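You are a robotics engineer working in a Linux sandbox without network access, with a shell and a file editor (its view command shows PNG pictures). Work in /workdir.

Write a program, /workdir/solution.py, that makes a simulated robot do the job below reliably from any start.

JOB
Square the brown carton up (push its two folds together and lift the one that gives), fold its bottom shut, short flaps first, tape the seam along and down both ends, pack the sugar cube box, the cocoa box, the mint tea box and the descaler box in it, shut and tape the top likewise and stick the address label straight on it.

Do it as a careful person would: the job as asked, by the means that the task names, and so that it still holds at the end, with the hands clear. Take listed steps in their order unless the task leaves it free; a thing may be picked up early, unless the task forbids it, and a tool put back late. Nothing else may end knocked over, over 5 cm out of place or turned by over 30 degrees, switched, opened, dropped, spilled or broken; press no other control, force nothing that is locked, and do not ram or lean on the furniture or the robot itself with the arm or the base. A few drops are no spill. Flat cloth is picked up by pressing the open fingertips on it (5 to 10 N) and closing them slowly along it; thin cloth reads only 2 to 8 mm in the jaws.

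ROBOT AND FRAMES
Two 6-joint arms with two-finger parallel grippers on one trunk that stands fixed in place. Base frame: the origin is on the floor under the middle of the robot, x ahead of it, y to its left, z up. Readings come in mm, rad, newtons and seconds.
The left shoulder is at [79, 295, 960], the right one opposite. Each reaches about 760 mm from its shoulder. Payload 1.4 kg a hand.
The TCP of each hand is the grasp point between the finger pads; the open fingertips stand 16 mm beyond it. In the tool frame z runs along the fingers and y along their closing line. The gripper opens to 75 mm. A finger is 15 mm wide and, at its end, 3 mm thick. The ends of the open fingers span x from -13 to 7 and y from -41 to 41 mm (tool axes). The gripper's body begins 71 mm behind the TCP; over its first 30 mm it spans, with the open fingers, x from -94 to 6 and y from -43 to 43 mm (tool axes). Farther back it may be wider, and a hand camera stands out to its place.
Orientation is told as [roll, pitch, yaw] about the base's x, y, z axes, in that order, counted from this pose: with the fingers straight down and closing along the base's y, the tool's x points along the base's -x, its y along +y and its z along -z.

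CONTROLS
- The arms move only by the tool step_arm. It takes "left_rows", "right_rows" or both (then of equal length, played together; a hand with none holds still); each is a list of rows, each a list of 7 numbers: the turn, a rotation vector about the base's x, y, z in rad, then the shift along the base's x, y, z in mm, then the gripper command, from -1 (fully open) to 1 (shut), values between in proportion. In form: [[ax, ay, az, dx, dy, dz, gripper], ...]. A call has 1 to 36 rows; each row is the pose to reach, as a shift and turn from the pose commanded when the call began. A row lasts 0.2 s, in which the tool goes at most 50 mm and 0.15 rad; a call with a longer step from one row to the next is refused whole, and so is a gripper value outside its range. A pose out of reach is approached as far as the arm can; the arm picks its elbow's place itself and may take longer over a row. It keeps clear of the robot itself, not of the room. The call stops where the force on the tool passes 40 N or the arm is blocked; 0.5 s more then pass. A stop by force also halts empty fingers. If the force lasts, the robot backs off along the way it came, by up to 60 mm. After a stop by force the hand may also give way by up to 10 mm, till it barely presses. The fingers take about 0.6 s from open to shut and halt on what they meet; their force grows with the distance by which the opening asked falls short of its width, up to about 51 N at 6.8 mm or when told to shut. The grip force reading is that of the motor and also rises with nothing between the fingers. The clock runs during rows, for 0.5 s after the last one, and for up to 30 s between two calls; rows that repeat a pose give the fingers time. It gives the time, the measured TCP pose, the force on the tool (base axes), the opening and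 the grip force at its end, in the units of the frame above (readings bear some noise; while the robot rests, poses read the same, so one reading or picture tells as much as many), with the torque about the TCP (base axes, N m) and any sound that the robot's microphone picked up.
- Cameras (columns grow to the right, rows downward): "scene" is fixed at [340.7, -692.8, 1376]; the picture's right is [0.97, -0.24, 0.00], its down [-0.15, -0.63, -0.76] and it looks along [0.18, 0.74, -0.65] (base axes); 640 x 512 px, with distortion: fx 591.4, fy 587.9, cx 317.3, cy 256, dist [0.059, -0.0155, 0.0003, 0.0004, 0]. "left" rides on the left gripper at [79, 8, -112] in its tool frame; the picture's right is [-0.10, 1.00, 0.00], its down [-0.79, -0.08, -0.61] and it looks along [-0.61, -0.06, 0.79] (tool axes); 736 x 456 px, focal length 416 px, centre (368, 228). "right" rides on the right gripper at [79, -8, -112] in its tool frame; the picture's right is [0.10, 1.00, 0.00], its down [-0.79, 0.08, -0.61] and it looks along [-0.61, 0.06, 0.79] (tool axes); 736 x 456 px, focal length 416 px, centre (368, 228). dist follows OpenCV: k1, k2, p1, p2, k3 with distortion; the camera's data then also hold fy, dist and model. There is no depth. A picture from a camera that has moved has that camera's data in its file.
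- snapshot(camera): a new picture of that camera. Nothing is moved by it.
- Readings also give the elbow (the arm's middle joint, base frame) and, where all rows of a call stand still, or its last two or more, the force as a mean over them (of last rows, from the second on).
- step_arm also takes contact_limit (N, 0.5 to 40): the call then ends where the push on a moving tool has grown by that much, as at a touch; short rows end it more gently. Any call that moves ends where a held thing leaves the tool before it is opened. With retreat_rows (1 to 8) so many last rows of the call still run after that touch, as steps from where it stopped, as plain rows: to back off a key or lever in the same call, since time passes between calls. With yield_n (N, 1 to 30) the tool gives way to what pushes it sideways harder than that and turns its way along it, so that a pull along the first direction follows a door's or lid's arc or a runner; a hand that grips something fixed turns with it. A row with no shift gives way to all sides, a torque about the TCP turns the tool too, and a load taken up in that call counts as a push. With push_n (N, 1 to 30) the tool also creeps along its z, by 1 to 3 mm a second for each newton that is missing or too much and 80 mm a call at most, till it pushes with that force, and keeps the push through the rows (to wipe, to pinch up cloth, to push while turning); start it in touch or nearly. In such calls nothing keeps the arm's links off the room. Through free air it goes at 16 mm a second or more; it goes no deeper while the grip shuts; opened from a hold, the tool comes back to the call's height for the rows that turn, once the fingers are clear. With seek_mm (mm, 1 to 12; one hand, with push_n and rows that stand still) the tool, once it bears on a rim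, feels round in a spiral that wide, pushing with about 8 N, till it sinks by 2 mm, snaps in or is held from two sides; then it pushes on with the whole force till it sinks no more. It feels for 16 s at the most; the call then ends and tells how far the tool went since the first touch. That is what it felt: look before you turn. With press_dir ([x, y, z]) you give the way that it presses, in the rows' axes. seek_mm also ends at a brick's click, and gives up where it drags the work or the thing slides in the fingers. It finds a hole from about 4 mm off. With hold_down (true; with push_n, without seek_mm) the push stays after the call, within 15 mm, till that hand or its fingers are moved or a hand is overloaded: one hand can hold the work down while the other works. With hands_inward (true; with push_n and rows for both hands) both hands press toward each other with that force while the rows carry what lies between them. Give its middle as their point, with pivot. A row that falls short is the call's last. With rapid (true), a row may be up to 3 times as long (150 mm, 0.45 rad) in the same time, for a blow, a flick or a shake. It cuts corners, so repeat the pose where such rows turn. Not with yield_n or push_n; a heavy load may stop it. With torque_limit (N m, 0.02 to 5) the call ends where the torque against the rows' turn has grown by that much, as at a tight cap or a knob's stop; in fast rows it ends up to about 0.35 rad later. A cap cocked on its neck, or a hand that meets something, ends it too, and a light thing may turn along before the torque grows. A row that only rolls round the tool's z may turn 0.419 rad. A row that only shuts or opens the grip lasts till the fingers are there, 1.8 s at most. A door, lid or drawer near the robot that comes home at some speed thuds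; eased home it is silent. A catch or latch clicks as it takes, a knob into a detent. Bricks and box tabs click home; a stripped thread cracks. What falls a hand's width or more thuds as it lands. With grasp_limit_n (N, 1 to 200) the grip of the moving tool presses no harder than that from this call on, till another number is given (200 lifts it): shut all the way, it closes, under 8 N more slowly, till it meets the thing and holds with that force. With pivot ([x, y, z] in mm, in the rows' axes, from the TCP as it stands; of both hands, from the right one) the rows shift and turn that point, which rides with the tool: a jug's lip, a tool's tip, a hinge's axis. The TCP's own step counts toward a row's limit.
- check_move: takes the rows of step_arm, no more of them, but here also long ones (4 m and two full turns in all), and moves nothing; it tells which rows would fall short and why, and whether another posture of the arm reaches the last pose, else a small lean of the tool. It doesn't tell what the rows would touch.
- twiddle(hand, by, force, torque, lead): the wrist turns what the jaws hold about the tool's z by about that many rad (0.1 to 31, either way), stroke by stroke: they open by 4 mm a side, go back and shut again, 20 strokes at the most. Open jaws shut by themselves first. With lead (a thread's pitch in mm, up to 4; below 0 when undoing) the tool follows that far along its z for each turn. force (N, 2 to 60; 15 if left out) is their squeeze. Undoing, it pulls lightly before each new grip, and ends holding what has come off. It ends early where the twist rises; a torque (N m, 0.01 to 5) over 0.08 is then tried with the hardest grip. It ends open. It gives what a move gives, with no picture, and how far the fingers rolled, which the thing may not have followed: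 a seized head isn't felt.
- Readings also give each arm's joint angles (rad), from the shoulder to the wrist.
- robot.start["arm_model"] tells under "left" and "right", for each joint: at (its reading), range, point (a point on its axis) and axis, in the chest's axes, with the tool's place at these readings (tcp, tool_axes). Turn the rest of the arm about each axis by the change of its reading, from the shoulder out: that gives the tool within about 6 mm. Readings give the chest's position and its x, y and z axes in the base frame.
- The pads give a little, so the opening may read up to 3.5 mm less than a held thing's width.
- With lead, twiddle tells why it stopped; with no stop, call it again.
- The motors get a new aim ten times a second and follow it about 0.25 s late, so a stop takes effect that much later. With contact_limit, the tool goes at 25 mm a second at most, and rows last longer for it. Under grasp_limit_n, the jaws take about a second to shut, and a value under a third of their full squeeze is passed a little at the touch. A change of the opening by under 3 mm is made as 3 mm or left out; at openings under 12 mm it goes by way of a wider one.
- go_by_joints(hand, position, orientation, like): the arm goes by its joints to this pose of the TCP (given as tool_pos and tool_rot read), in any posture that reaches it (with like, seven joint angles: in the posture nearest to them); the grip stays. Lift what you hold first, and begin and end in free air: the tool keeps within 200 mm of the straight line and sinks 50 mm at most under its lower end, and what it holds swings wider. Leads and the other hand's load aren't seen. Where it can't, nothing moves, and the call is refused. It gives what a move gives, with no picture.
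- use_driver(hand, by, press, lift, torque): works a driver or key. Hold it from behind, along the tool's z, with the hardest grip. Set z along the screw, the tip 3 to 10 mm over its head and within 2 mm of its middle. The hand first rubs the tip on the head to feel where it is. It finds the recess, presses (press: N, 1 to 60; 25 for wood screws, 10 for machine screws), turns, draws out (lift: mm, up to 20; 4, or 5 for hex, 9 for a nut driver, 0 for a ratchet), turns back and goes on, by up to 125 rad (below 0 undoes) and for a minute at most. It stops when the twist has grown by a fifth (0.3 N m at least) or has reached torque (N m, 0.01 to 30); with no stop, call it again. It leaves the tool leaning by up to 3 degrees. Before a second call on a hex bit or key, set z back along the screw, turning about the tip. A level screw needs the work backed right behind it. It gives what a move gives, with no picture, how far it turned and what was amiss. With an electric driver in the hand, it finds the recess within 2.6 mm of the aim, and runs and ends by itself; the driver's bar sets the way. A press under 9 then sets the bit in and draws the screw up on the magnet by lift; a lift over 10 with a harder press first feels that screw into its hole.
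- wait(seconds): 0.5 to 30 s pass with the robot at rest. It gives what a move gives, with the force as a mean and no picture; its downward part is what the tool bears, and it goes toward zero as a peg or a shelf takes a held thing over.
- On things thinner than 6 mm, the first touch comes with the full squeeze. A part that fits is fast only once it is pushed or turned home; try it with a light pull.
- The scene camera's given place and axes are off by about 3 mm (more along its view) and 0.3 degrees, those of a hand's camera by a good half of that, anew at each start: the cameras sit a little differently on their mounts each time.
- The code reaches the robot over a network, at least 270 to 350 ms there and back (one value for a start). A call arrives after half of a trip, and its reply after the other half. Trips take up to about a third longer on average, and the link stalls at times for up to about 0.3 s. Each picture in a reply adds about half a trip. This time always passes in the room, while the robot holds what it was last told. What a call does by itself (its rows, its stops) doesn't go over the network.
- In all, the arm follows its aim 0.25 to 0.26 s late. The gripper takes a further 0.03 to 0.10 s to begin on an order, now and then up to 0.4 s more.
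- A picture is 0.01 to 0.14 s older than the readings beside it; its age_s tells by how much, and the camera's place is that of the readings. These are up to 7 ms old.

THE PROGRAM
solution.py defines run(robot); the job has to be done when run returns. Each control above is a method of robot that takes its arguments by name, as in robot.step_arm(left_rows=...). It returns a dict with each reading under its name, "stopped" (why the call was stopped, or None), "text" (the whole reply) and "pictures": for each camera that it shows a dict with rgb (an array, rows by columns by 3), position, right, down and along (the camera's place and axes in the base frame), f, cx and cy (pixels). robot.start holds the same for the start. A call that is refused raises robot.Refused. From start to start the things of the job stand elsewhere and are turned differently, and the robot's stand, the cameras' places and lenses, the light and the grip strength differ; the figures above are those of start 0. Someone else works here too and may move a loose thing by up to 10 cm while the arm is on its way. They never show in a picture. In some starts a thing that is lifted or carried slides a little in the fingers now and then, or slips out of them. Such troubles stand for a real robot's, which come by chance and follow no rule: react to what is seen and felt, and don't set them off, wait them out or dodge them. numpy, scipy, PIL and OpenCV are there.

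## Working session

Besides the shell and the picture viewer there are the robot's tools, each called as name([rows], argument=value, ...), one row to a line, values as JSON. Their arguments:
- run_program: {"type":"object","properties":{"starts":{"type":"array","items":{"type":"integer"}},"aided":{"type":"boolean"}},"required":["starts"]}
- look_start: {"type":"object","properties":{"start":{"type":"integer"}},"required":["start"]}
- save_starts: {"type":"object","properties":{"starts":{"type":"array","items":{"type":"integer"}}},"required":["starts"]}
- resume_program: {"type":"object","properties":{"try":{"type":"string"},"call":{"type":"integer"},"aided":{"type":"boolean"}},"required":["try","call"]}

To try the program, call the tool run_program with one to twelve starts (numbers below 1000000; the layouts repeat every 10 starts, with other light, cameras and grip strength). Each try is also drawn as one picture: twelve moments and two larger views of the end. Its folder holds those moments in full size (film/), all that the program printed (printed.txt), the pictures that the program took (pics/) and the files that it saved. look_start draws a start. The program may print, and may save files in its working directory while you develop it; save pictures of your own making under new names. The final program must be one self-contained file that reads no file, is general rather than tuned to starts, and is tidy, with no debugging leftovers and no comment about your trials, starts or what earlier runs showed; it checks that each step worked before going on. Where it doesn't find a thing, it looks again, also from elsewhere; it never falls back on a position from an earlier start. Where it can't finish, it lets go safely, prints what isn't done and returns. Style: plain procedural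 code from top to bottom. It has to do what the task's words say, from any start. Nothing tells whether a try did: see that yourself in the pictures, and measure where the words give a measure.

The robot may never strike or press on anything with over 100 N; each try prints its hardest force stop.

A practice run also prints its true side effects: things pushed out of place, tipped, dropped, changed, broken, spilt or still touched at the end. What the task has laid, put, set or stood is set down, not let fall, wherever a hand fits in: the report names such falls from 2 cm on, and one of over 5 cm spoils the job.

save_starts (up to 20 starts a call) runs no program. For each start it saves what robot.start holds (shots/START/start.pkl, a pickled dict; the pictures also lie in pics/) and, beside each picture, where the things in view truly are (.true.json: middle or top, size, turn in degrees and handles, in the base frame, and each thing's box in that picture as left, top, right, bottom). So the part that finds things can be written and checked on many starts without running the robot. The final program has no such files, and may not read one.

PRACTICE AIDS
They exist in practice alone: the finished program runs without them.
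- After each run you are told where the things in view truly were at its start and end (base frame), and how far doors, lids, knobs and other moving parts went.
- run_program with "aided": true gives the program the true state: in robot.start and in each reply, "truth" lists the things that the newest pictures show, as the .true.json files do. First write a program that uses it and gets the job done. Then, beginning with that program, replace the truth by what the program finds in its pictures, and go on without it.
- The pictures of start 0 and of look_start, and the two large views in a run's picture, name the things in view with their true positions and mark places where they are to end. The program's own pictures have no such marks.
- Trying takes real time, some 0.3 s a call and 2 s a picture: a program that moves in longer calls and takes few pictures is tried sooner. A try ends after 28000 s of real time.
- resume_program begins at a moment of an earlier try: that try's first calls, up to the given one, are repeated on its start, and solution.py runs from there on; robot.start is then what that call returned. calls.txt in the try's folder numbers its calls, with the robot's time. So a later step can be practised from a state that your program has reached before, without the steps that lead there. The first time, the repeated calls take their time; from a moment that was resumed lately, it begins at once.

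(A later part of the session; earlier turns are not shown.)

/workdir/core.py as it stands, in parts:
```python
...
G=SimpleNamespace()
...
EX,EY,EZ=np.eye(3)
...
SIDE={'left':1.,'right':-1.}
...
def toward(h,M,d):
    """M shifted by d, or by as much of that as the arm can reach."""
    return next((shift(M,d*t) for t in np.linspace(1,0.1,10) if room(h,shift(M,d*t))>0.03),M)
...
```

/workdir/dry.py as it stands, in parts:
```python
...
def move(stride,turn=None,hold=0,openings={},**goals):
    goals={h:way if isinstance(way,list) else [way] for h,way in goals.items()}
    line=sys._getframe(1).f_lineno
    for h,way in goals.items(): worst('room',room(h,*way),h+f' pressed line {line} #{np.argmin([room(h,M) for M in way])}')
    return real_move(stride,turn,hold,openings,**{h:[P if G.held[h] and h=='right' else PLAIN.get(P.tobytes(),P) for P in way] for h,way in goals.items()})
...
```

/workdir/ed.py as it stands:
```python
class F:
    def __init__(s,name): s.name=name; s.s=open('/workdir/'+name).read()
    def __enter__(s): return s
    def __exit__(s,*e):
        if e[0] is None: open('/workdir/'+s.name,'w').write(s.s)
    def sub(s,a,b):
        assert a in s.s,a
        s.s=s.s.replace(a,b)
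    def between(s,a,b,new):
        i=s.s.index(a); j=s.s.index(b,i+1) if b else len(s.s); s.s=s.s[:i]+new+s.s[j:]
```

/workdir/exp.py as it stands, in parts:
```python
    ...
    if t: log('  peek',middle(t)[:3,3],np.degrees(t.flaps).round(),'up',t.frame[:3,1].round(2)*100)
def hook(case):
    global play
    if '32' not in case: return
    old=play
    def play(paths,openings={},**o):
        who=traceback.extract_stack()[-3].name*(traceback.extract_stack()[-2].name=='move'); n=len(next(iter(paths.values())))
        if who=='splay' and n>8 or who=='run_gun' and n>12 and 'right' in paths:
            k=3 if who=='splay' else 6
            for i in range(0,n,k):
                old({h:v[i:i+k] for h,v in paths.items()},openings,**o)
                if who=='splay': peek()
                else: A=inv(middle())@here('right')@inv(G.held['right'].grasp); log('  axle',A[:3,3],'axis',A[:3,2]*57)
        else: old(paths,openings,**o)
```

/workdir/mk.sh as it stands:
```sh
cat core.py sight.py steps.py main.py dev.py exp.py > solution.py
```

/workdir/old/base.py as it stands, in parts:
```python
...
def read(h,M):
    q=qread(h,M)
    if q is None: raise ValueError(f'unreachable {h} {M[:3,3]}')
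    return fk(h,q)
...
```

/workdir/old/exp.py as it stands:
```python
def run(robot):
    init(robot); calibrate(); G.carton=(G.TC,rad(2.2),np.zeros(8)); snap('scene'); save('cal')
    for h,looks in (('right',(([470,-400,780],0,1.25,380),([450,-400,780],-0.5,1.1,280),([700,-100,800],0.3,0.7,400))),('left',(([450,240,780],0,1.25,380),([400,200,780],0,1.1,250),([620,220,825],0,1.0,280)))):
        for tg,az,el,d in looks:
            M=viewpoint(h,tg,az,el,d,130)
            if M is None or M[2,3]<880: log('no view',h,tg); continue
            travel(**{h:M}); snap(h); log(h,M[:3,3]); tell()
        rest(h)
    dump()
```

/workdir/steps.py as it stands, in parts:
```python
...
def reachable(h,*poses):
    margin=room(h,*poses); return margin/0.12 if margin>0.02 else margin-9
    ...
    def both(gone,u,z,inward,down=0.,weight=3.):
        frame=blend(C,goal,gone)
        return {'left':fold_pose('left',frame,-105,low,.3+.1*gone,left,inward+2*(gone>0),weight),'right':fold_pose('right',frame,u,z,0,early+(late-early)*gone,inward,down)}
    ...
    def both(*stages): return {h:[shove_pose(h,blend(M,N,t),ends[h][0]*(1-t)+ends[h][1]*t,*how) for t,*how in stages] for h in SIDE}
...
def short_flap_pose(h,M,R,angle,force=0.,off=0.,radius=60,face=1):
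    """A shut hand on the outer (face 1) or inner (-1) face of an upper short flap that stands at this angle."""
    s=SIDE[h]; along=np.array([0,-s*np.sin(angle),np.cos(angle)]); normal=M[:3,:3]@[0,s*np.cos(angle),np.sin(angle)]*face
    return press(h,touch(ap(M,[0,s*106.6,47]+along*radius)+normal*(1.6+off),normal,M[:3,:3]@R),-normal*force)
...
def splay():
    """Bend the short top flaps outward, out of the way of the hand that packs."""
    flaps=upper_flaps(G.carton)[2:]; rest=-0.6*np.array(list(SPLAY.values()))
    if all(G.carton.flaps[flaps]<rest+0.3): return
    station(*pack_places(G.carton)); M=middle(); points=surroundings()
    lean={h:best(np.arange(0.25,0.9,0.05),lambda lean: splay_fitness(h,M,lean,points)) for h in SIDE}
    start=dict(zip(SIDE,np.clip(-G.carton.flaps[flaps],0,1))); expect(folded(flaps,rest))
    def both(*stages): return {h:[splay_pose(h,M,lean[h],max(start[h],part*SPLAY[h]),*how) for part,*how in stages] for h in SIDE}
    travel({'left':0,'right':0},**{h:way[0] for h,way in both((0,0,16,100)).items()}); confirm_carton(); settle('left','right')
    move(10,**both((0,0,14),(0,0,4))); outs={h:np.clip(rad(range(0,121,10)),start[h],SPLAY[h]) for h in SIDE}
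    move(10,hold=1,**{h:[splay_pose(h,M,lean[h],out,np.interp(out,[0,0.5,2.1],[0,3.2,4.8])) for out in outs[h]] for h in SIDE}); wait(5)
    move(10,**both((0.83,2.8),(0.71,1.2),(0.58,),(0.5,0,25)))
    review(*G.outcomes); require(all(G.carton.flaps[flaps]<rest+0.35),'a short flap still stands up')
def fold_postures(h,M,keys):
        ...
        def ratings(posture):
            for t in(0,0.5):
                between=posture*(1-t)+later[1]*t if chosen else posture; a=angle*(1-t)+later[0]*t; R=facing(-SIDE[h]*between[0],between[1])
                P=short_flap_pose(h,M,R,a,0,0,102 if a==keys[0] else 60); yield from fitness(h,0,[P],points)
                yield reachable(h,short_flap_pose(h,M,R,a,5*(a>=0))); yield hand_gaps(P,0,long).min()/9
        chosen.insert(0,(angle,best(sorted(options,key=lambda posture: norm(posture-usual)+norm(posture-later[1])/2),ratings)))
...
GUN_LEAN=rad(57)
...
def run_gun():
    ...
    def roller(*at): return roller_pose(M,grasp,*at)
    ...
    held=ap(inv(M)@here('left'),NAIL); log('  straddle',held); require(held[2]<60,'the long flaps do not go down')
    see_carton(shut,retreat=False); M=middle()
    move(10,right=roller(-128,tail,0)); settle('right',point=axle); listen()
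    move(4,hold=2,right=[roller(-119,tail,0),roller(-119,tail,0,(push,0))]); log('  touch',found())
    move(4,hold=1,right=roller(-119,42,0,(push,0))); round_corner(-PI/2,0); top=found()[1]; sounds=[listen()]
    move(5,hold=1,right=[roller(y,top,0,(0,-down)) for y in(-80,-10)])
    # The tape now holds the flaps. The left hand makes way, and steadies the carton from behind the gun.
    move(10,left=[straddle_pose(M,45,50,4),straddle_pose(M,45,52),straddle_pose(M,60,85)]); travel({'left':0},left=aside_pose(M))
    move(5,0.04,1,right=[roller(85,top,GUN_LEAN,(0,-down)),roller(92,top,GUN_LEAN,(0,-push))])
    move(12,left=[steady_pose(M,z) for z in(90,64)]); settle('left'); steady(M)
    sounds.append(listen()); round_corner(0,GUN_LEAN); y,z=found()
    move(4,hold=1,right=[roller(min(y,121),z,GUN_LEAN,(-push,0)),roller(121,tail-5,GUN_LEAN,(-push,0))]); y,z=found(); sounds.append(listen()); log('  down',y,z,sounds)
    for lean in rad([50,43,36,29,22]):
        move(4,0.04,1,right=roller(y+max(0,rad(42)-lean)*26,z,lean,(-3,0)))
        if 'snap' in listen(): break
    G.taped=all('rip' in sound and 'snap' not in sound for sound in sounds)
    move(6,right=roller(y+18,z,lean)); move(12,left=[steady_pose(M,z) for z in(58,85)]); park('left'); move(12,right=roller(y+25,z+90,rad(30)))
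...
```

```bash
cd /workdir && python3 - <<'E'
from ed import F
with F('steps.py') as f:
    f.sub("move(5,0.04,1,right=[roller(85,top,GUN_LEAN,(0,-down)),roller(92,top,GUN_LEAN,(0,-push))])","move(5,0.04,1,right=[roller(95*t-10,top,GUN_LEAN*t,(0,-down)) for t in np.linspace(0.1,1,10)]+[roller(92,top,GUN_LEAN,(0,-push))])")
E
sed -i "s#^CASES=.*#CASES={'103_start37/st_1':3,'103_start32/st_8':9,'103_start35/st_16':17}; LAST=99; RETRY=1#" exp.py
sed -i "s/k=3 if who=='splay' else 6/k=3 if who=='splay' else 4/" exp.py
sh mk.sh; grep SAVED runs/103_start32/dbg.txt; ls runs | tail -20; grep axle runs/106*/dbg.txt; cat brief.sh tp.py
```

```text
SAVED 0 call 60
SAVED 1 call 62
SAVED 2 call 88
SAVED 3 call 113
SAVED 4 call 130
SAVED 5 call 145
SAVED 6 call 172
SAVED 7 call 187
SAVED 8 call 205
SAVED 9 call 342
SAVED 10 call 371
SAVED 11 call 401
097_start25
098_start25
099_start25
100_start24
101_start24
102_start24
103_start30
103_start31
103_start32
103_start33
103_start34
103_start35
103_start36
103_start37
103_start38
103_start39
104_start37
105_start32
106_start32
107_start37
  axle [  -1.6 -121.     7.1] axis [-57.    0.2   0. ]
  axle [  -2.5 -117.8    6.5] axis [-57.    0.2   0.2]
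  axle [  -2.6 -116.6    5.6] axis [-57.    0.1   0.3]
  axle [ -6.7 -75.8  60.9] axis [-57.   -0.4   0.8]
  axle [ -1.6 -63.8  60.3] axis [-57.    0.8  -0.1]
  axle [ -1.8 -39.4  59.8] axis [-57.    0.7   0. ]
  axle [ -1.2 -14.   59.8] axis [-57.    0.9  -0.1]
  axle [ 2.1 -8.5 59.8] axis [-57.    0.6  -1.1]
  axle [ 7.3 -4.6 60. ] axis [-56.9   0.3  -2.5]
  axle [11.7  0.  60.2] axis [-56.9   0.4  -3.8]
  axle [11.8  7.8 59.7] axis [-56.9   0.5  -3.9]
  axle [12.5 21.5 59.3] axis [-56.8   0.4  -4.2]
  axle [10.2 37.1 59.5] axis [-56.9   0.6  -3.6]
  axle [ 7.3 49.5 58.4] axis [-56.9   0.6  -2.9]
  axle [ 3.7 65.2 58.9] axis [-57.    0.6  -2. ]
  axle [-3.  80.7 58.4] axis [-57.    0.9  -0.2]
  axle [-6.9 88.5 59.1] axis [-57.    1.1   0.1]
  axle [-7.2 89.7 58.9] axis [-57.    1.1   0.1]
  axle [ -5.2 114.3  31.8] axis [-57.    1.9  -0.3]
  axle [ -4.8 114.2   8.8] axis [-57.    1.9  -0.2]
  axle [ -5.2 113.9   3.7] axis [-57.    1.9  -0.1]
# the log without calls and plain ratings
D=${2:-$(ls -dt runs/*/ | head -1)}; echo $D
grep -v -e '^#.*; $' -e 'best of rated 1.00' -e '^SAVED' -e '^  locate' -e '^  adjust' -e 'lack 0$' -e '^  errors' $D/dbg.txt | tr -s ' ' | cut -c1-${1:-200}
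import sys,re,glob
for d in sorted(glob.glob(sys.argv[1])):
    on=0; out=[]
    for l in open(d+'/dbg.txt'):
        l=' '.join(l.split())
        if l.startswith('straddle'): on=1; out=[d[-11:],l[9:]]; cs=[]; after=0
        if not on: continue
        if l.startswith('SEE carton') and 'true sk' in l and len(out)==2: out.append(l.split('true sk')[1].split('tilt')[0])
        if l.startswith('touch'): out.append(l)
        if l.startswith('corner'): cs.append(l); after=0
        elif l[0]=='#':
            after+=1
            if cs and after in(1,4,5) and ' R ' in l[:16] and on==1:
                m=re.search(r'R \[([^\]]*)\].*F=\[([^\]]*)\]',l); h=l.split('heard:')[1].split("'")[0] if 'heard' in l else ''
                if after==1: last=f"{cs[-1][7:]} z{m.group(1).split()[2]} F{m.group(2).split()[2]}{h}"
                else:
                    if after==4: out.append(last)
                    out.append(f"|z{m.group(1).split()[2]}{h}")
                    if after==5: on=2
        if l.startswith('seam'): out.append(l.replace('1. ','1').replace(' ','')); print(*out); on=0
```

resume_program(try="103_start32", call=205, aided=true)

```text
start 32: the program ran to its end; ended at 766 s after 104 calls; force stops 0; side effects: none; picture: runs/108_start32/film.png
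truly, at the start (base frame, mm): brown carton middle [455.0, 44.0, 752.0], turned -90.0 degrees; sugar cube box middle [360.0, 244.0, 768.0], turned 0.0 degrees; brown carton inside top [410.0, 44.0, 828.0], turned -90.0 degrees; cocoa box middle [360.0, 344.0, 770.0], turned 0.0 degrees; mint tea box middle [485.0, 244.0, 770.0], turned 0.0 degrees; descaler box middle [485.0, 344.0, 765.0], turned 0.0 degrees; address label middle [614.0, 269.0, 825.0], turned -90.0 degrees; brown carton front bottom flap middle [366.0, 44.0, 752.0], turned to 0.0 degrees (shut 90.0, open 0.0); brown carton left bottom flap middle [370.0, 74.0, 758.0], turned to 0.0 degrees (shut 90.0, open 0.0); brown carton back bottom flap middle [366.0, -106.0, 761.0], turned to 0.0 degrees (shut 90.0, open 0.0); brown carton right bottom flap middle [370.0, -136.0, 754.0], turned to -0.0 degrees (shut 90.0, open 0.0); brown carton left wall middle [455.0, 74.0, 758.0], turned to 2.0 degrees (shut 90.0, open 0.0); brown carton back wall middle [455.0, -106.0, 761.0], turned to 178.0 degrees (shut 90.0, open 0.0); brown carton right wall middle [455.0, -136.0, 754.0], turned to 2.0 degrees (shut 90.0, open 0.0); brown carton left top flap middle [540.0, 74.0, 758.0], turned to 0.0 degrees (shut 90.0, open 0.0); brown carton front top flap middle [544.0, 44.0, 752.0], turned to 0.0 degrees (shut 90.0, open 0.0)
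truly, at the end (base frame, mm): brown carton middle [422.0, -169.0, 876.0], turned -37.0 degrees; sugar cube box middle [360.0, 244.0, 768.0], turned 0.0 degrees; brown carton inside top [468.0, -108.0, 921.0], turned -37.0 degrees; cocoa box middle [360.0, 344.0, 770.0], turned 0.0 degrees; mint tea box middle [485.0, 244.0, 770.0], turned 0.0 degrees; descaler box middle [485.0, 344.0, 765.0], turned 0.0 degrees; address label middle [614.0, 269.0, 825.0], turned -90.0 degrees; teal t-shirt middle [438.0, 592.0, 799.0], its own corners (two of the hem, then the upper outer ends) [[445.0, 500.0, 758.0], [420.0, 603.0, 757.0], [562.0, 512.0, 767.0], [378.0, 525.0, 756.0]], the middle of its top edge [469.0, 701.0, 759.0], 12% lying open; kit crate middle [460.0, 601.0, 792.0], turned 0.0 degrees; red tape gun middle [495.0, -379.0, 779.0], turned 44.0 degrees
truly, parts that move: brown carton front bottom flap turns from 90 (shut) to 0 (open) degrees: 0 at the start, 0 to 90.6 on the way, 90.5 at the end; brown carton left bottom flap turns from 90 (shut) to 0 (open) degrees: 0 at the start, 0 to 100.6 on the way, 100.5 at the end; brown carton back bottom flap turns from 90 (shut) to 0 (open) degrees: 0 at the start, 0 to 90.6 on the way, 90.5 at the end; brown carton right bottom flap turns from 90 (shut) to 0 (open) degrees: -0 at the start, -0 to 99.3 on the way, 99.3 at the end; brown carton left wall turns from 90 (shut) to 0 (open) degrees: 2 at the start, 2 to 87.4 on the way, 87.4 at the end; brown carton back wall turns from 90 (shut) to 0 (open) degrees: 178 at the start, 92.6 to 178 on the way, 92.6 at the end; brown carton right wall turns from 90 (shut) to 0 (open) degrees: 2 at the start, 2 to 87.4 on the way, 87.4 at the end; brown carton left top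 flap turns from 90 (shut) to 0 (open) degrees: 0 at the start, 0 to 0 on the way, -0 at the end
```

resume_program(try="103_start35", call=516, aided=true)

```text
start 35: the program ran to its end; ended at 1460 s after 29 calls; force stops 0; side effects: none; picture: runs/109_start35/film.png
truly, at the start (base frame, mm): brown carton middle [508.0, -119.0, 752.0], turned -74.0 degrees; sugar cube box middle [424.0, 153.0, 768.0], turned 20.0 degrees; brown carton inside top [465.0, -131.0, 828.0], turned -74.0 degrees; cocoa box middle [412.0, 259.0, 770.0], turned -13.0 degrees; mint tea box middle [537.0, 156.0, 770.0], turned -15.0 degrees; descaler box middle [534.0, 264.0, 765.0], turned -2.0 degrees; address label middle [668.0, 182.0, 825.0], turned -69.0 degrees; brown carton left bottom flap middle [418.0, -113.0, 758.0], turned to 0.0 degrees (shut 90.0, open 0.0); brown carton front bottom flap middle [423.0, -143.0, 752.0], turned to 0.0 degrees (shut 90.0, open 0.0); brown carton left wall middle [500.0, -90.0, 758.0], turned to 2.0 degrees (shut 90.0, open 0.0); brown carton back bottom flap middle [464.0, -287.0, 761.0], turned to 0.0 degrees (shut 90.0, open 0.0); brown carton left top flap middle [582.0, -66.0, 758.0], turned to 0.0 degrees (shut 90.0, open 0.0); brown carton right bottom flap middle [477.0, -315.0, 754.0], turned to -0.0 degrees (shut 90.0, open 0.0); brown carton front top flap middle [594.0, -94.0, 752.0], turned to 0.0 degrees (shut 90.0, open 0.0); brown carton back wall middle [550.0, -263.0, 761.0], turned to 178.0 degrees (shut 90.0, open 0.0); teal t-shirt middle [488.0, 492.0, 799.0], its own corners (two of the hem, then the upper outer ends) [[495.0, 400.0, 758.0], [470.0, 503.0, 757.0], [611.0, 412.0, 767.0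], [428.0, 425.0, 756.0]], the middle of its top edge [519.0, 601.0, 759.0], 12% lying open
truly, at the end (base frame, mm): brown carton middle [445.0, 38.0, 802.0], turned -24.0 degrees; sugar cube box middle [357.0, -46.0, 775.0], turned -24.0 degrees; brown carton inside top [413.0, -32.0, 758.0], turned -24.0 degrees; cocoa box middle [383.0, 15.0, 777.0], turned -25.0 degrees; mint tea box middle [473.0, -21.0, 777.0], turned -26.0 degrees; descaler box middle [444.0, -85.0, 772.0], turned -24.0 degrees; address label middle [668.0, 182.0, 825.0], turned -69.0 degrees; teal t-shirt middle [488.0, 492.0, 799.0], its own corners (two of the hem, then the upper outer ends) [[495.0, 400.0, 758.0], [470.0, 503.0, 757.0], [611.0, 412.0, 767.0], [428.0, 425.0, 756.0]], the middle of its top edge [519.0, 601.0, 759.0], 12% lying open; kit crate middle [510.0, 501.0, 792.0], turned 0.0 degrees; red tape gun middle [527.0, -507.0, 779.0], turned 43.0 degrees
truly, parts that move: brown carton left bottom flap turns from 90 (shut) to 0 (open) degrees: 0 at the start, 0 to 154.8 on the way, 89.7 at the end; brown carton front bottom flap turns from 90 (shut) to 0 (open) degrees: 0 at the start, -2 to 90.4 on the way, 90 at the end; brown carton left wall turns from 90 (shut) to 0 (open) degrees: 2 at the start, 2 to 135 on the way, 87.4 at the end; brown carton back bottom flap turns from 90 (shut) to 0 (open) degrees: 0 at the start, -1.5 to 90.6 on the way, 90 at the end; brown carton left top flap turns from 90 (shut) to 0 (open) degrees: 0 at the start, -111.7 to 132.1 on the way, 79.8 at the end; brown carton right bottom flap turns from 90 (shut) to 0 (open) degrees: -0 at the start, -0 to 164.9 on the way, 89.7 at the end; brown carton front top flap turns from 90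 (shut) to 0 (open) degrees: 0 at the start, -0.2 to 2.2 on the way, 0.2 at the end; brown carton back wall turns from 90 (shut) to 0 (open) degrees: 178 at the start, 45 to 178 on the way, 92.6 at the end
Could not fold the short top flaps: a move was cut short (out of reach).
```

```bash
cd /workdir && grep axle runs/108*/dbg.txt; python3 tp.py 'runs/108*'; cat runs/109*/dbg.txt | tr -s ' ' | cut -c1-260
```

```text
  axle [  -3.2 -121.9    5.5] axis [-57.    0.3   0. ]
  axle [  -4.3 -120.5    5.5] axis [-57.    0.2   0.2]
  axle [  -4.1 -118.4    5.2] axis [-57.    0.    0.3]
  axle [  -4.6 -116.6    4.1] axis [-57.   -0.    0.4]
  axle [  -4.6 -116.6    4.1] axis [-57.   -0.    0.4]
  axle [ -4.8 -84.7  60.6] axis [-57.   -0.1   0.8]
  axle [ -4.9 -83.9  60.4] axis [-57.    0.8   0.4]
  axle [ -4.1 -69.1  60.2] axis [-57.    1.1   0.2]
  axle [ -2.9 -54.1  60.4] axis [-57.    1.1   0. ]
  axle [ -3.9 -34.5  60. ] axis [-57.    1.1   0. ]
  axle [ -2.7 -18.9  59.6] axis [-57.    1.1   0. ]
  axle [-4.6 -9.  58.7] axis [-57.    0.8   0.5]
  axle [-4.1 -3.8 59.8] axis [-57.    0.7   0.4]
  axle [-4.5 -0.6 58.6] axis [-57.    1.1   0.6]
  axle [-5.7  6.6 58.3] axis [-57.    1.2   0.4]
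  axle [-5.6 11.4 59.2] axis [-57.    1.4   0.7]
  axle [-6.7 17.  58.5] axis [-57.    1.4   0.7]
  axle [-6.6 23.5 59.2] axis [-57.    1.5   0.6]
  axle [-6.2 31.3 57.9] axis [-57.    1.4   0.7]
  axle [-6.  36.  58.8] axis [-57.    1.6   0.7]
  axle [-5.7 43.  58.5] axis [-57.    1.5   0.7]
  axle [-6.9 49.5 57.9] axis [-57.    1.8   0.5]
  axle [-6.2 54.6 58.1] axis [-57.    1.9   0.5]
  axle [-6.3 60.  58.6] axis [-57.    1.9   0.9]
  axle [-8.  66.3 57.7] axis [-57.    2.2   0.8]
  axle [-7.6 74.9 58.4] axis [-57.    2.    0.5]
  axle [-8.2 80.8 58.3] axis [-57.    1.8   0.5]
  axle [-7.7 86.  58.2] axis [-57.    1.4   0.7]
  axle [ -5.3 111.8  37.1] axis [-57.    1.6   0. ]
  axle [ -4.4 112.2  25.7] axis [-57.    1.6  -0.3]
  axle [ -3.7 112.3  11.9] axis [-57.    1.6  -0.3]
  axle [ -3.6 112.3   5.1] axis [-57.    1.6  -0.3]
108_start32 [-0.1 47.9 46.2]  87 [ 91 99 90 101 1 0 0 0]  touch [-116.6 4.1] [-87.2 61.8] 6 z1126.6 F1.4 |z1128. rip |z1127.6 rip seam[1111111111111.]
== 17 fold the short top flaps 2s 09:37:13
 best of rated 0.97 @3 fold_postures.<locals>.ratings
 best of rated 1.00 @3 fold_postures.<locals>.ratings
 best of rated 1.00 @3 fold_postures.<locals>.ratings
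 best of rated 1.00 @3 fold_postures.<locals>.ratings
 best of rated 0.97 @1 fold_postures.<locals>.ratings
 postures left [array([2.1, 0.7]), array([1.3, 1.1]), array([1.3, 0.9]), array([1.3, 0.8]), array([1.3, 0.8])]
 best of rated 1.00 @1 fold_postures.<locals>.ratings
 best of rated 1.00 @1 fold_postures.<locals>.ratings
 best of rated 1.00 @1 fold_postures.<locals>.ratings
 best of rated 1.00 @1 fold_postures.<locals>.ratings
 best of rated 1.00 @1 fold_postures.<locals>.ratings
 postures right [array([0.3, 1. ]), array([0.5, 0.9]), array([0.7, 0.8]), array([1. , 0.6]), array([1.2, 0.5])]
 route left 1 13 lack 3 
#517 t=1336 L [219.1 54.3 863.9] e=[ 0.1 -4.5 3.7] F=[ 0.5 -0.1 2. ] w=0.0; 
#518 t=1342 R [ 601.8 -139.9 888.6] e=[ 2.2 -0.5 1.9] F=[-8.6 -0.2 0.6] w=0.0; 
 carton ['scene'] [-0.1 -0.8] [ 0.3 -0.1 -0. -0.4 1.5 0. ] seen 0.40 agree 1.00 doubt 0.5 cover 15455
 SEE carton [416. -40. 804.] 155 sk 87 [ 90 90 90 90 1 -48 -2 -66] err [ 2.5 -7.4 1.6] 0.3 true sk 87 [ 90 90 90 90 0 -51 1 -65] tilt 0
#520 t=1344 L [218.9 58.7 859.2] e=[-0.1 0. -1.2] F=[-1.7 0. 2.9] w=0.0; R [ 599.5 -140.5 886.2] e=[-0.2 -1.1 -0.4] F=[-10.6 0.8 -0.6] w=0.0; 
#521 t=1350 L [299. 12.1 913.4] e=[-3.3 5.9 -8.3] F=[-1.4 6.9 -1.1] w=0.0; R [ 517.4 -101. 910. ] e=[ 7.3 -4.9 -6.7] F=[7.9 0.3 0.5] w=0.0; 
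#522 t=1353 L [351.2 -12.3 892.3] e=[ 2.9 -3. 8.3] F=[-3.7 5.1 2.3] w=0.0; R [472.3 -78.5 894.1] e=[14. -3.3 10.4] F=[-6.7 -3.8 0.7] w=0.0; 
#523 t=1358 L [344.9 -4.5 827.1] e=[ 30.2 -24.7 29.2] F=[ 2.9 -0.7 6.1] w=0.0; R [483.7 -74.8 835.1] e=[-15.5 8.6 13.6] F=[2.5 2.7 5.9] w=0.0; ["left hand out of reach, approached as far as the arm can: row 18 (row 18: the arm would meet the robot's body; shor
TROUBLE a move was cut short (out of reach) [('fold_short', 1002), ('move', 202)]
#524 t=1359 L [352.1 -10.9 832.7] e=[ 7.6 -6.6 6.1] F=[1.4 0.3 0.7] w=0.0; 
#525 t=1360 R [476.1 -73.3 834.5] e=[-8.1 1.6 -0.3] F=[-3.7 0.2 0.9] w=0.0; 
#526 t=1361 L [358.4 -16.6 840.9] e=[ 6.2 -5.8 8.2] F=[-1.8 2. 1.3] w=0.0; R [468.2 -70.9 834.5] e=[-7.9 2.3 -0. ] F=[11. 3.9 1.1] w=0.0; 
#527 t=1363 L [322.7 -5.6 864.1] e=[-0.8 1.2 -3.3] F=[ 3.5 -4.6 -0.3] w=0.0; 
#528 t=1365 R [479.8 -79.2 867.9] e=[-4.9 3.9 4.6] F=[-8.9 -2.6 -0.2] w=0.0; 
 route left 1 25 lack 0 
#529 t=1372 L [242.3 525.1 998. ] e=[-2.1 1.5 -1.2] F=[2.8 2.2 1.3] w=0.0; 
 route right 1 21 lack 0 
#530 t=1381 R [ 235.6 -526.8 1002.3] e=[-0.3 0.7 0. ] F=[ 2.2 -1.2 1.5] w=0.0; 
 carton ['scene'] [ 2.1 -1. ] [ 0.6 -0.3 0. -0.1 0. -0.1] seen 1.00 agree 0.64 doubt 0.4 cover 33753
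 carton ['scene'] [ 2.4 -1.1] [ 0.6 -0.2 1. -0.1 -10.2 -5.1] seen 1.00 agree 0.97 doubt 0.4 cover 50088
 SEE carton [418. -40. 804.] 156 sk 87 [90 90 90 90 2 77 0 72]
 locate label ['scene'] [ 0. 0. -0.] seen 1.00 agree 1.00 fill 0.92 doubt 0.6
 SEE label [668. 176. 825.] 21 err [-2.4 -5.7 0. ] 0.3
 best of rated 1.00 @1 fold_postures.<locals>.ratings
 best of rated 1.00 @1 fold_postures.<locals>.ratings
 best of rated 1.00 @1 fold_postures.<locals>.ratings
 best of rated 1.00 @1 fold_postures.<locals>.ratings
 best of rated 0.96 @1 fold_postures.<locals>.ratings
 postures left [array([1.5, 0.9]), array([1.3, 1.1]), array([1.3, 0.9]), array([1.3, 0.8]), array([1.3, 0.8])]
 best of rated 1.00 @1 fold_postures.<locals>.ratings
 best of rated 1.00 @1 fold_postures.<locals>.ratings
 best of rated 1.00 @7 fold_postures.<locals>.ratings
 best of rated 1.00 @1 fold_postures.<locals>.ratings
 best of rated 1.00 @1 fold_postures.<locals>.ratings
 postures right [array([0.4, 0.9]), array([0.5, 0.9]), array([0.7, 0.7]), array([1. , 0.5]), array([1.2, 0.5])]
 route left 1 5 lack 0 
#533 t=1390 L [268.4 25.2 953.3] e=[-0.2 -0.8 1.2] F=[0.9 1.3 0.7] w=0.0; 
#534 t=1396 R [ 552.4 -115.7 953.8] e=[-0.9 -0.9 1.3] F=[-9.6 -1.3 -2.2] w=0.0; 
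 carton ['scene'] [ 0.6 -0.2] [ 0. 0. -1.7 0.2 0. 0. ] seen 0.49 agree 0.92 doubt 0.4 cover 13870
 SEE carton [419. -40. 804.] 156 sk 87 [90 90 90 90 2 77 -2 72] err [ 2.9 -6.9 1.5] 0.3 true sk 87 [90 90 90 90 0 74 0 71] tilt 0
#536 t=1398 R [ 553.8 -115.4 952.7] e=[ 0.5 -0.6 0.2] F=[-6.4 -1. -2.2] w=0.0; 
#537 t=1401 L [298.4 9.8 910. ] e=[-0.8 1. -1.2] F=[-0.9 4.1 0.5] w=0.0; R [ 524.1 -100.1 913.6] e=[ 0.4 0.7 -0.4] F=[ 0.3 -1.6 0.1] w=0.0; 
#538 t=1404 L [350.4 -10. 883.4] e=[-0.5 1.5 -0.9] F=[-2.8 1.1 -0.4] w=0.0; R [462.4 -73.4 884.3] e=[2.1 0.3 0.2] F=[-10.6 -3.9 -1.5] w=0.0; 
#539 t=1409 L [345.3 -9.1 825.7] e=[ 21.5 -20.5 22. ] F=[ 2.8 -0.6 5.5] w=0.0; R [483.3 -71.4 833.9] e=[-15.7 10.3 10.6] F=[-11. -1.3 3.1] w=0.0; 
#540 t=1440 
 short [array([ 2.1, 66.4, 12.1]), array([ 1.6, -63.5, 16.3])]
#541 t=1443 L [349.8 -12.4 886.2] e=[-0.5 1.1 -3.6] F=[ 0.8 1.1 -1.5] w=0.0; R [479. -71.5 894.3] e=[0.7 1.2 3.5] F=[-7.8 -1.3 -2.6] w=0.0; 
#542 t=1445 L [331.6 -4.8 956.4] e=[-0.4 0.5 -3.4] F=[ 0.8 0.5 -2. ] w=0.0; R [479.4 -71.3 894.3] e=[1.2 1.4 3.5] F=[-6.6 -1.8 -1.7] w=0.0; 
 route left 1 9 lack 0 
#543 t=1452 L [243.3 523.8 998.3] e=[-0.8 0.1 -0.8] F=[2.3 2.5 1.5] w=0.0; 
 route right 1 17 lack 0 
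#544 t=1460 R [ 237. -529.5 1003.1] e=[ 1. -1.8 0.8] F=[ 2.3 -1.1 -1.5] w=0.0; 
 carton ['scene'] [-0. -0.1] [ 0. -0. -0.1 -0. -1.7 0.1] seen 1.00 agree 0.97 doubt 0.4 cover 50407
 SEE carton [418. -40. 804.] 156 sk 87 [90 90 90 90 1 82 -1 80]
SAVED 17 call 545
== END 09:39:15
```

```bash
cd /workdir && python3 - <<'E'
from ed import F
with F('steps.py') as f:
    f.sub("yield reachable(h,short_flap_pose(h,M,R,a,5*(a>=0)))","yield reachable(h,short_flap_pose(h,M,R,a,(max(4.5,2*a+0.3)-keys[0])*(a>=0)))")
    f.sub("move(10,**both((0.83,2.8),(0.71,1.2),(0.58,),(0.5,0,25)))\n","move(10,**both((0.83,2.8),(0.71,1.2),(0.58,),(0.5,0,25))); move(15,**{h:toward(h,G.aim[h],EZ*50) for h in SIDE})\n")
E
sed -i "s#^CASES=.*#CASES={'103_start37/st_1':3}; LAST=99; RETRY=1#" exp.py
python3 - <<'E'
import re
s=open('/workdir/exp.py').read()
s=s[:s.index('def hook(case):')]+"def hook(case): pass\n"
open('/workdir/exp.py','w').write(s)
E
sh mk.sh; cat dryall.sh; time sh dryall.sh 'TROUBLE\|Error\|rated 0\.[0-4]\|rated -' 2>&1 | cut -c1-200 | tail -60
```

```text
(python3 dry.py 0 1 2 3 4 -a > tmp/d1.txt 2>&1 &  python3 dry.py 5 6 7 8 9 -a > tmp/d2.txt 2>&1; wait); cat tmp/d1.txt tmp/d2.txt | tr -s ' ' | sed 's/\. /,/g' | sed "s/\['arms -6.82 L\[-2,75,14.\] R\[ -2,-75,14.\]'\]//" | grep -v -e "-> \[[^]]*\] [0-9]* [0-9]*s *$" -e "${1:-nothing}" | cut -c1-190
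== layout 0 front 311.0
 tape the seam: -> [ 475,-100.] 140 12s ['arms -0.75 L[-0,47,67.] R[ -1,-37,160.]'] 
 tape the seam: -> [520,-85.] 140 4s ['room -0.10 right pressed line 424 #0', 'arms 0.56 L[-0,47,69.] R[ 9,-53,214.]'] 
== layout 1 front 318.0
 open the carton: -> [486,-99.] 82 2s ['thing -1.22 right tape gun tcp[ 497,-266,787.] at[ 514,-277,808.] tool[-18,-11,-21.]'] 
 tape the seam: -> [ 475,-100.] 140 11s ['arms -0.75 L[-0,47,67.] R[ -1,-37,160.]'] 
 tape the seam: -> [520,-85.] 140 4s ['room -0.10 right pressed line 424 #0', 'arms 0.56 L[ 0,47,69.] R[ 9,-53,214.]'] 
== layout 2 front 315.0
 tape the seam: -> [ 475,-100.] 140 10s ['arms -0.75 L[-0,47,67.] R[ -1,-37,160.]'] 
 tape the seam: -> [520,-85.] 140 5s ['room -0.10 right pressed line 424 #0', 'arms 0.56 L[ 0,47,69.] R[ 9,-53,214.]'] 
== layout 3 front 307.0
 tape the seam: -> [ 475,-100.] 140 10s ['arms -0.75 L[ 0,47,67.] R[ -1,-37,160.]'] 
 fold the short top flaps: -> [425,-40.] 156 4s ['room 0.01 right pressed line 307 #3'] 
 tape the seam: -> [520,-85.] 140 5s ['room -0.10 right pressed line 424 #0', 'arms 0.56 L[ 0,47,69.] R[ 9,-53,214.]'] 
== layout 4 front 265.0
 open the carton: -> [ 504,-174.] 98 5s ['0.32 @48 square_place'] 
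 tape the seam: -> [ 475,-100.] 140 8s ['arms -0.75 L[-0,47,67.] R[ -1,-37,160.]'] 
 lay the carton down: -> [450,-20.] 90 5s ['thing 3.34 left beyond the boxes tcp[464,112,885.] at[499,364,845.] tool[ -87,-41,-239.]'] ['0.34 @14 tumble'] 
 fold the short top flaps: -> [410,-70.] 156 4s ['arms 5.99 L[-3,62,50.] R[ -4,-60,51.]'] 
 tape the seam: -> [ 490,-115.] 135 6s ['room -0.08 right pressed line 424 #0', 'arms 0.78 L[ 0,47,67.] R[ -6,-33,156.]'] 
== layout 5 front 358.0
 open the carton: -> [ 495,-144.] 90 3s ['thing -0.30 right tape gun tcp[ 510,-388,790.] at[ 542,-405,808.] tool[-33,-12,-18.]'] 
 tape the seam: -> [ 475,-100.] 140 10s ['arms -0.75 L[-0,47,67.] R[ -1,-37,160.]'] 
 fold the short top flaps: -> [425,-40.] 156 4s ['room 0.01 right pressed line 307 #3'] 
 tape the seam: -> [520,-85.] 140 5s ['room -0.10 right pressed line 424 #0', 'arms 0.56 L[ 0,47,69.] R[ 9,-53,214.]'] 
== layout 6 front 250.0
 tape the seam: -> [ 475,-100.] 140 10s ['arms -0.75 L[-0,47,67.] R[ -1,-37,160.]'] 
 tape the seam: -> [520,-85.] 140 5s ['room -0.10 right pressed line 424 #0', 'arms 0.56 L[ 0,47,69.] R[ 9,-53,214.]'] 
== layout 7 front 350.0
 tape the seam: -> [ 475,-100.] 140 8s ['arms -0.75 L[-0,47,67.] R[ -1,-37,160.]'] 
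 lay the carton down: -> [510,-35.] 90 5s ['room -0.01 right pressed line 233 #1'] ['0.34 @15 tumble'] 
 fold the short top flaps: -> [425,-55.] 156 4s ['room -0.04 left'] 
 tape the seam: -> [520,-85.] 140 5s ['room -0.10 right pressed line 424 #0', 'arms 0.56 L[-0,47,69.] R[ 9,-53,214.]'] 
== layout 8 front 239.0
 open the carton: -> [504,-99.] 98 4s ['thing -2.54 left label tcp[432,119,768.] at[522,187,825.] tool[-90,40,-79.]'] ['0.40 @47 square_place'] 
 tape the seam: -> [ 475,-100.] 140 12s ['arms -0.75 L[ 0,47,67.] R[ -1,-37,160.]'] 
 tape the seam: -> [520,-85.] 140 5s ['room -0.10 right pressed line 424 #0', 'arms 0.56 L[ 0,47,69.] R[ 9,-53,214.]'] 
== layout 9 front 298.0
 tape the seam: -> [ 475,-100.] 140 9s ['arms -0.75 L[-0,47,67.] R[ -1,-37,160.]'] 
 tape the seam: -> [520,-85.] 140 4s ['room -0.10 right pressed line 424 #0', 'arms 0.56 L[ 0,47,69.] R[ 9,-53,214.]'] 
real	5m47.368s
user	11m13.578s
sys	0m4.403s
```

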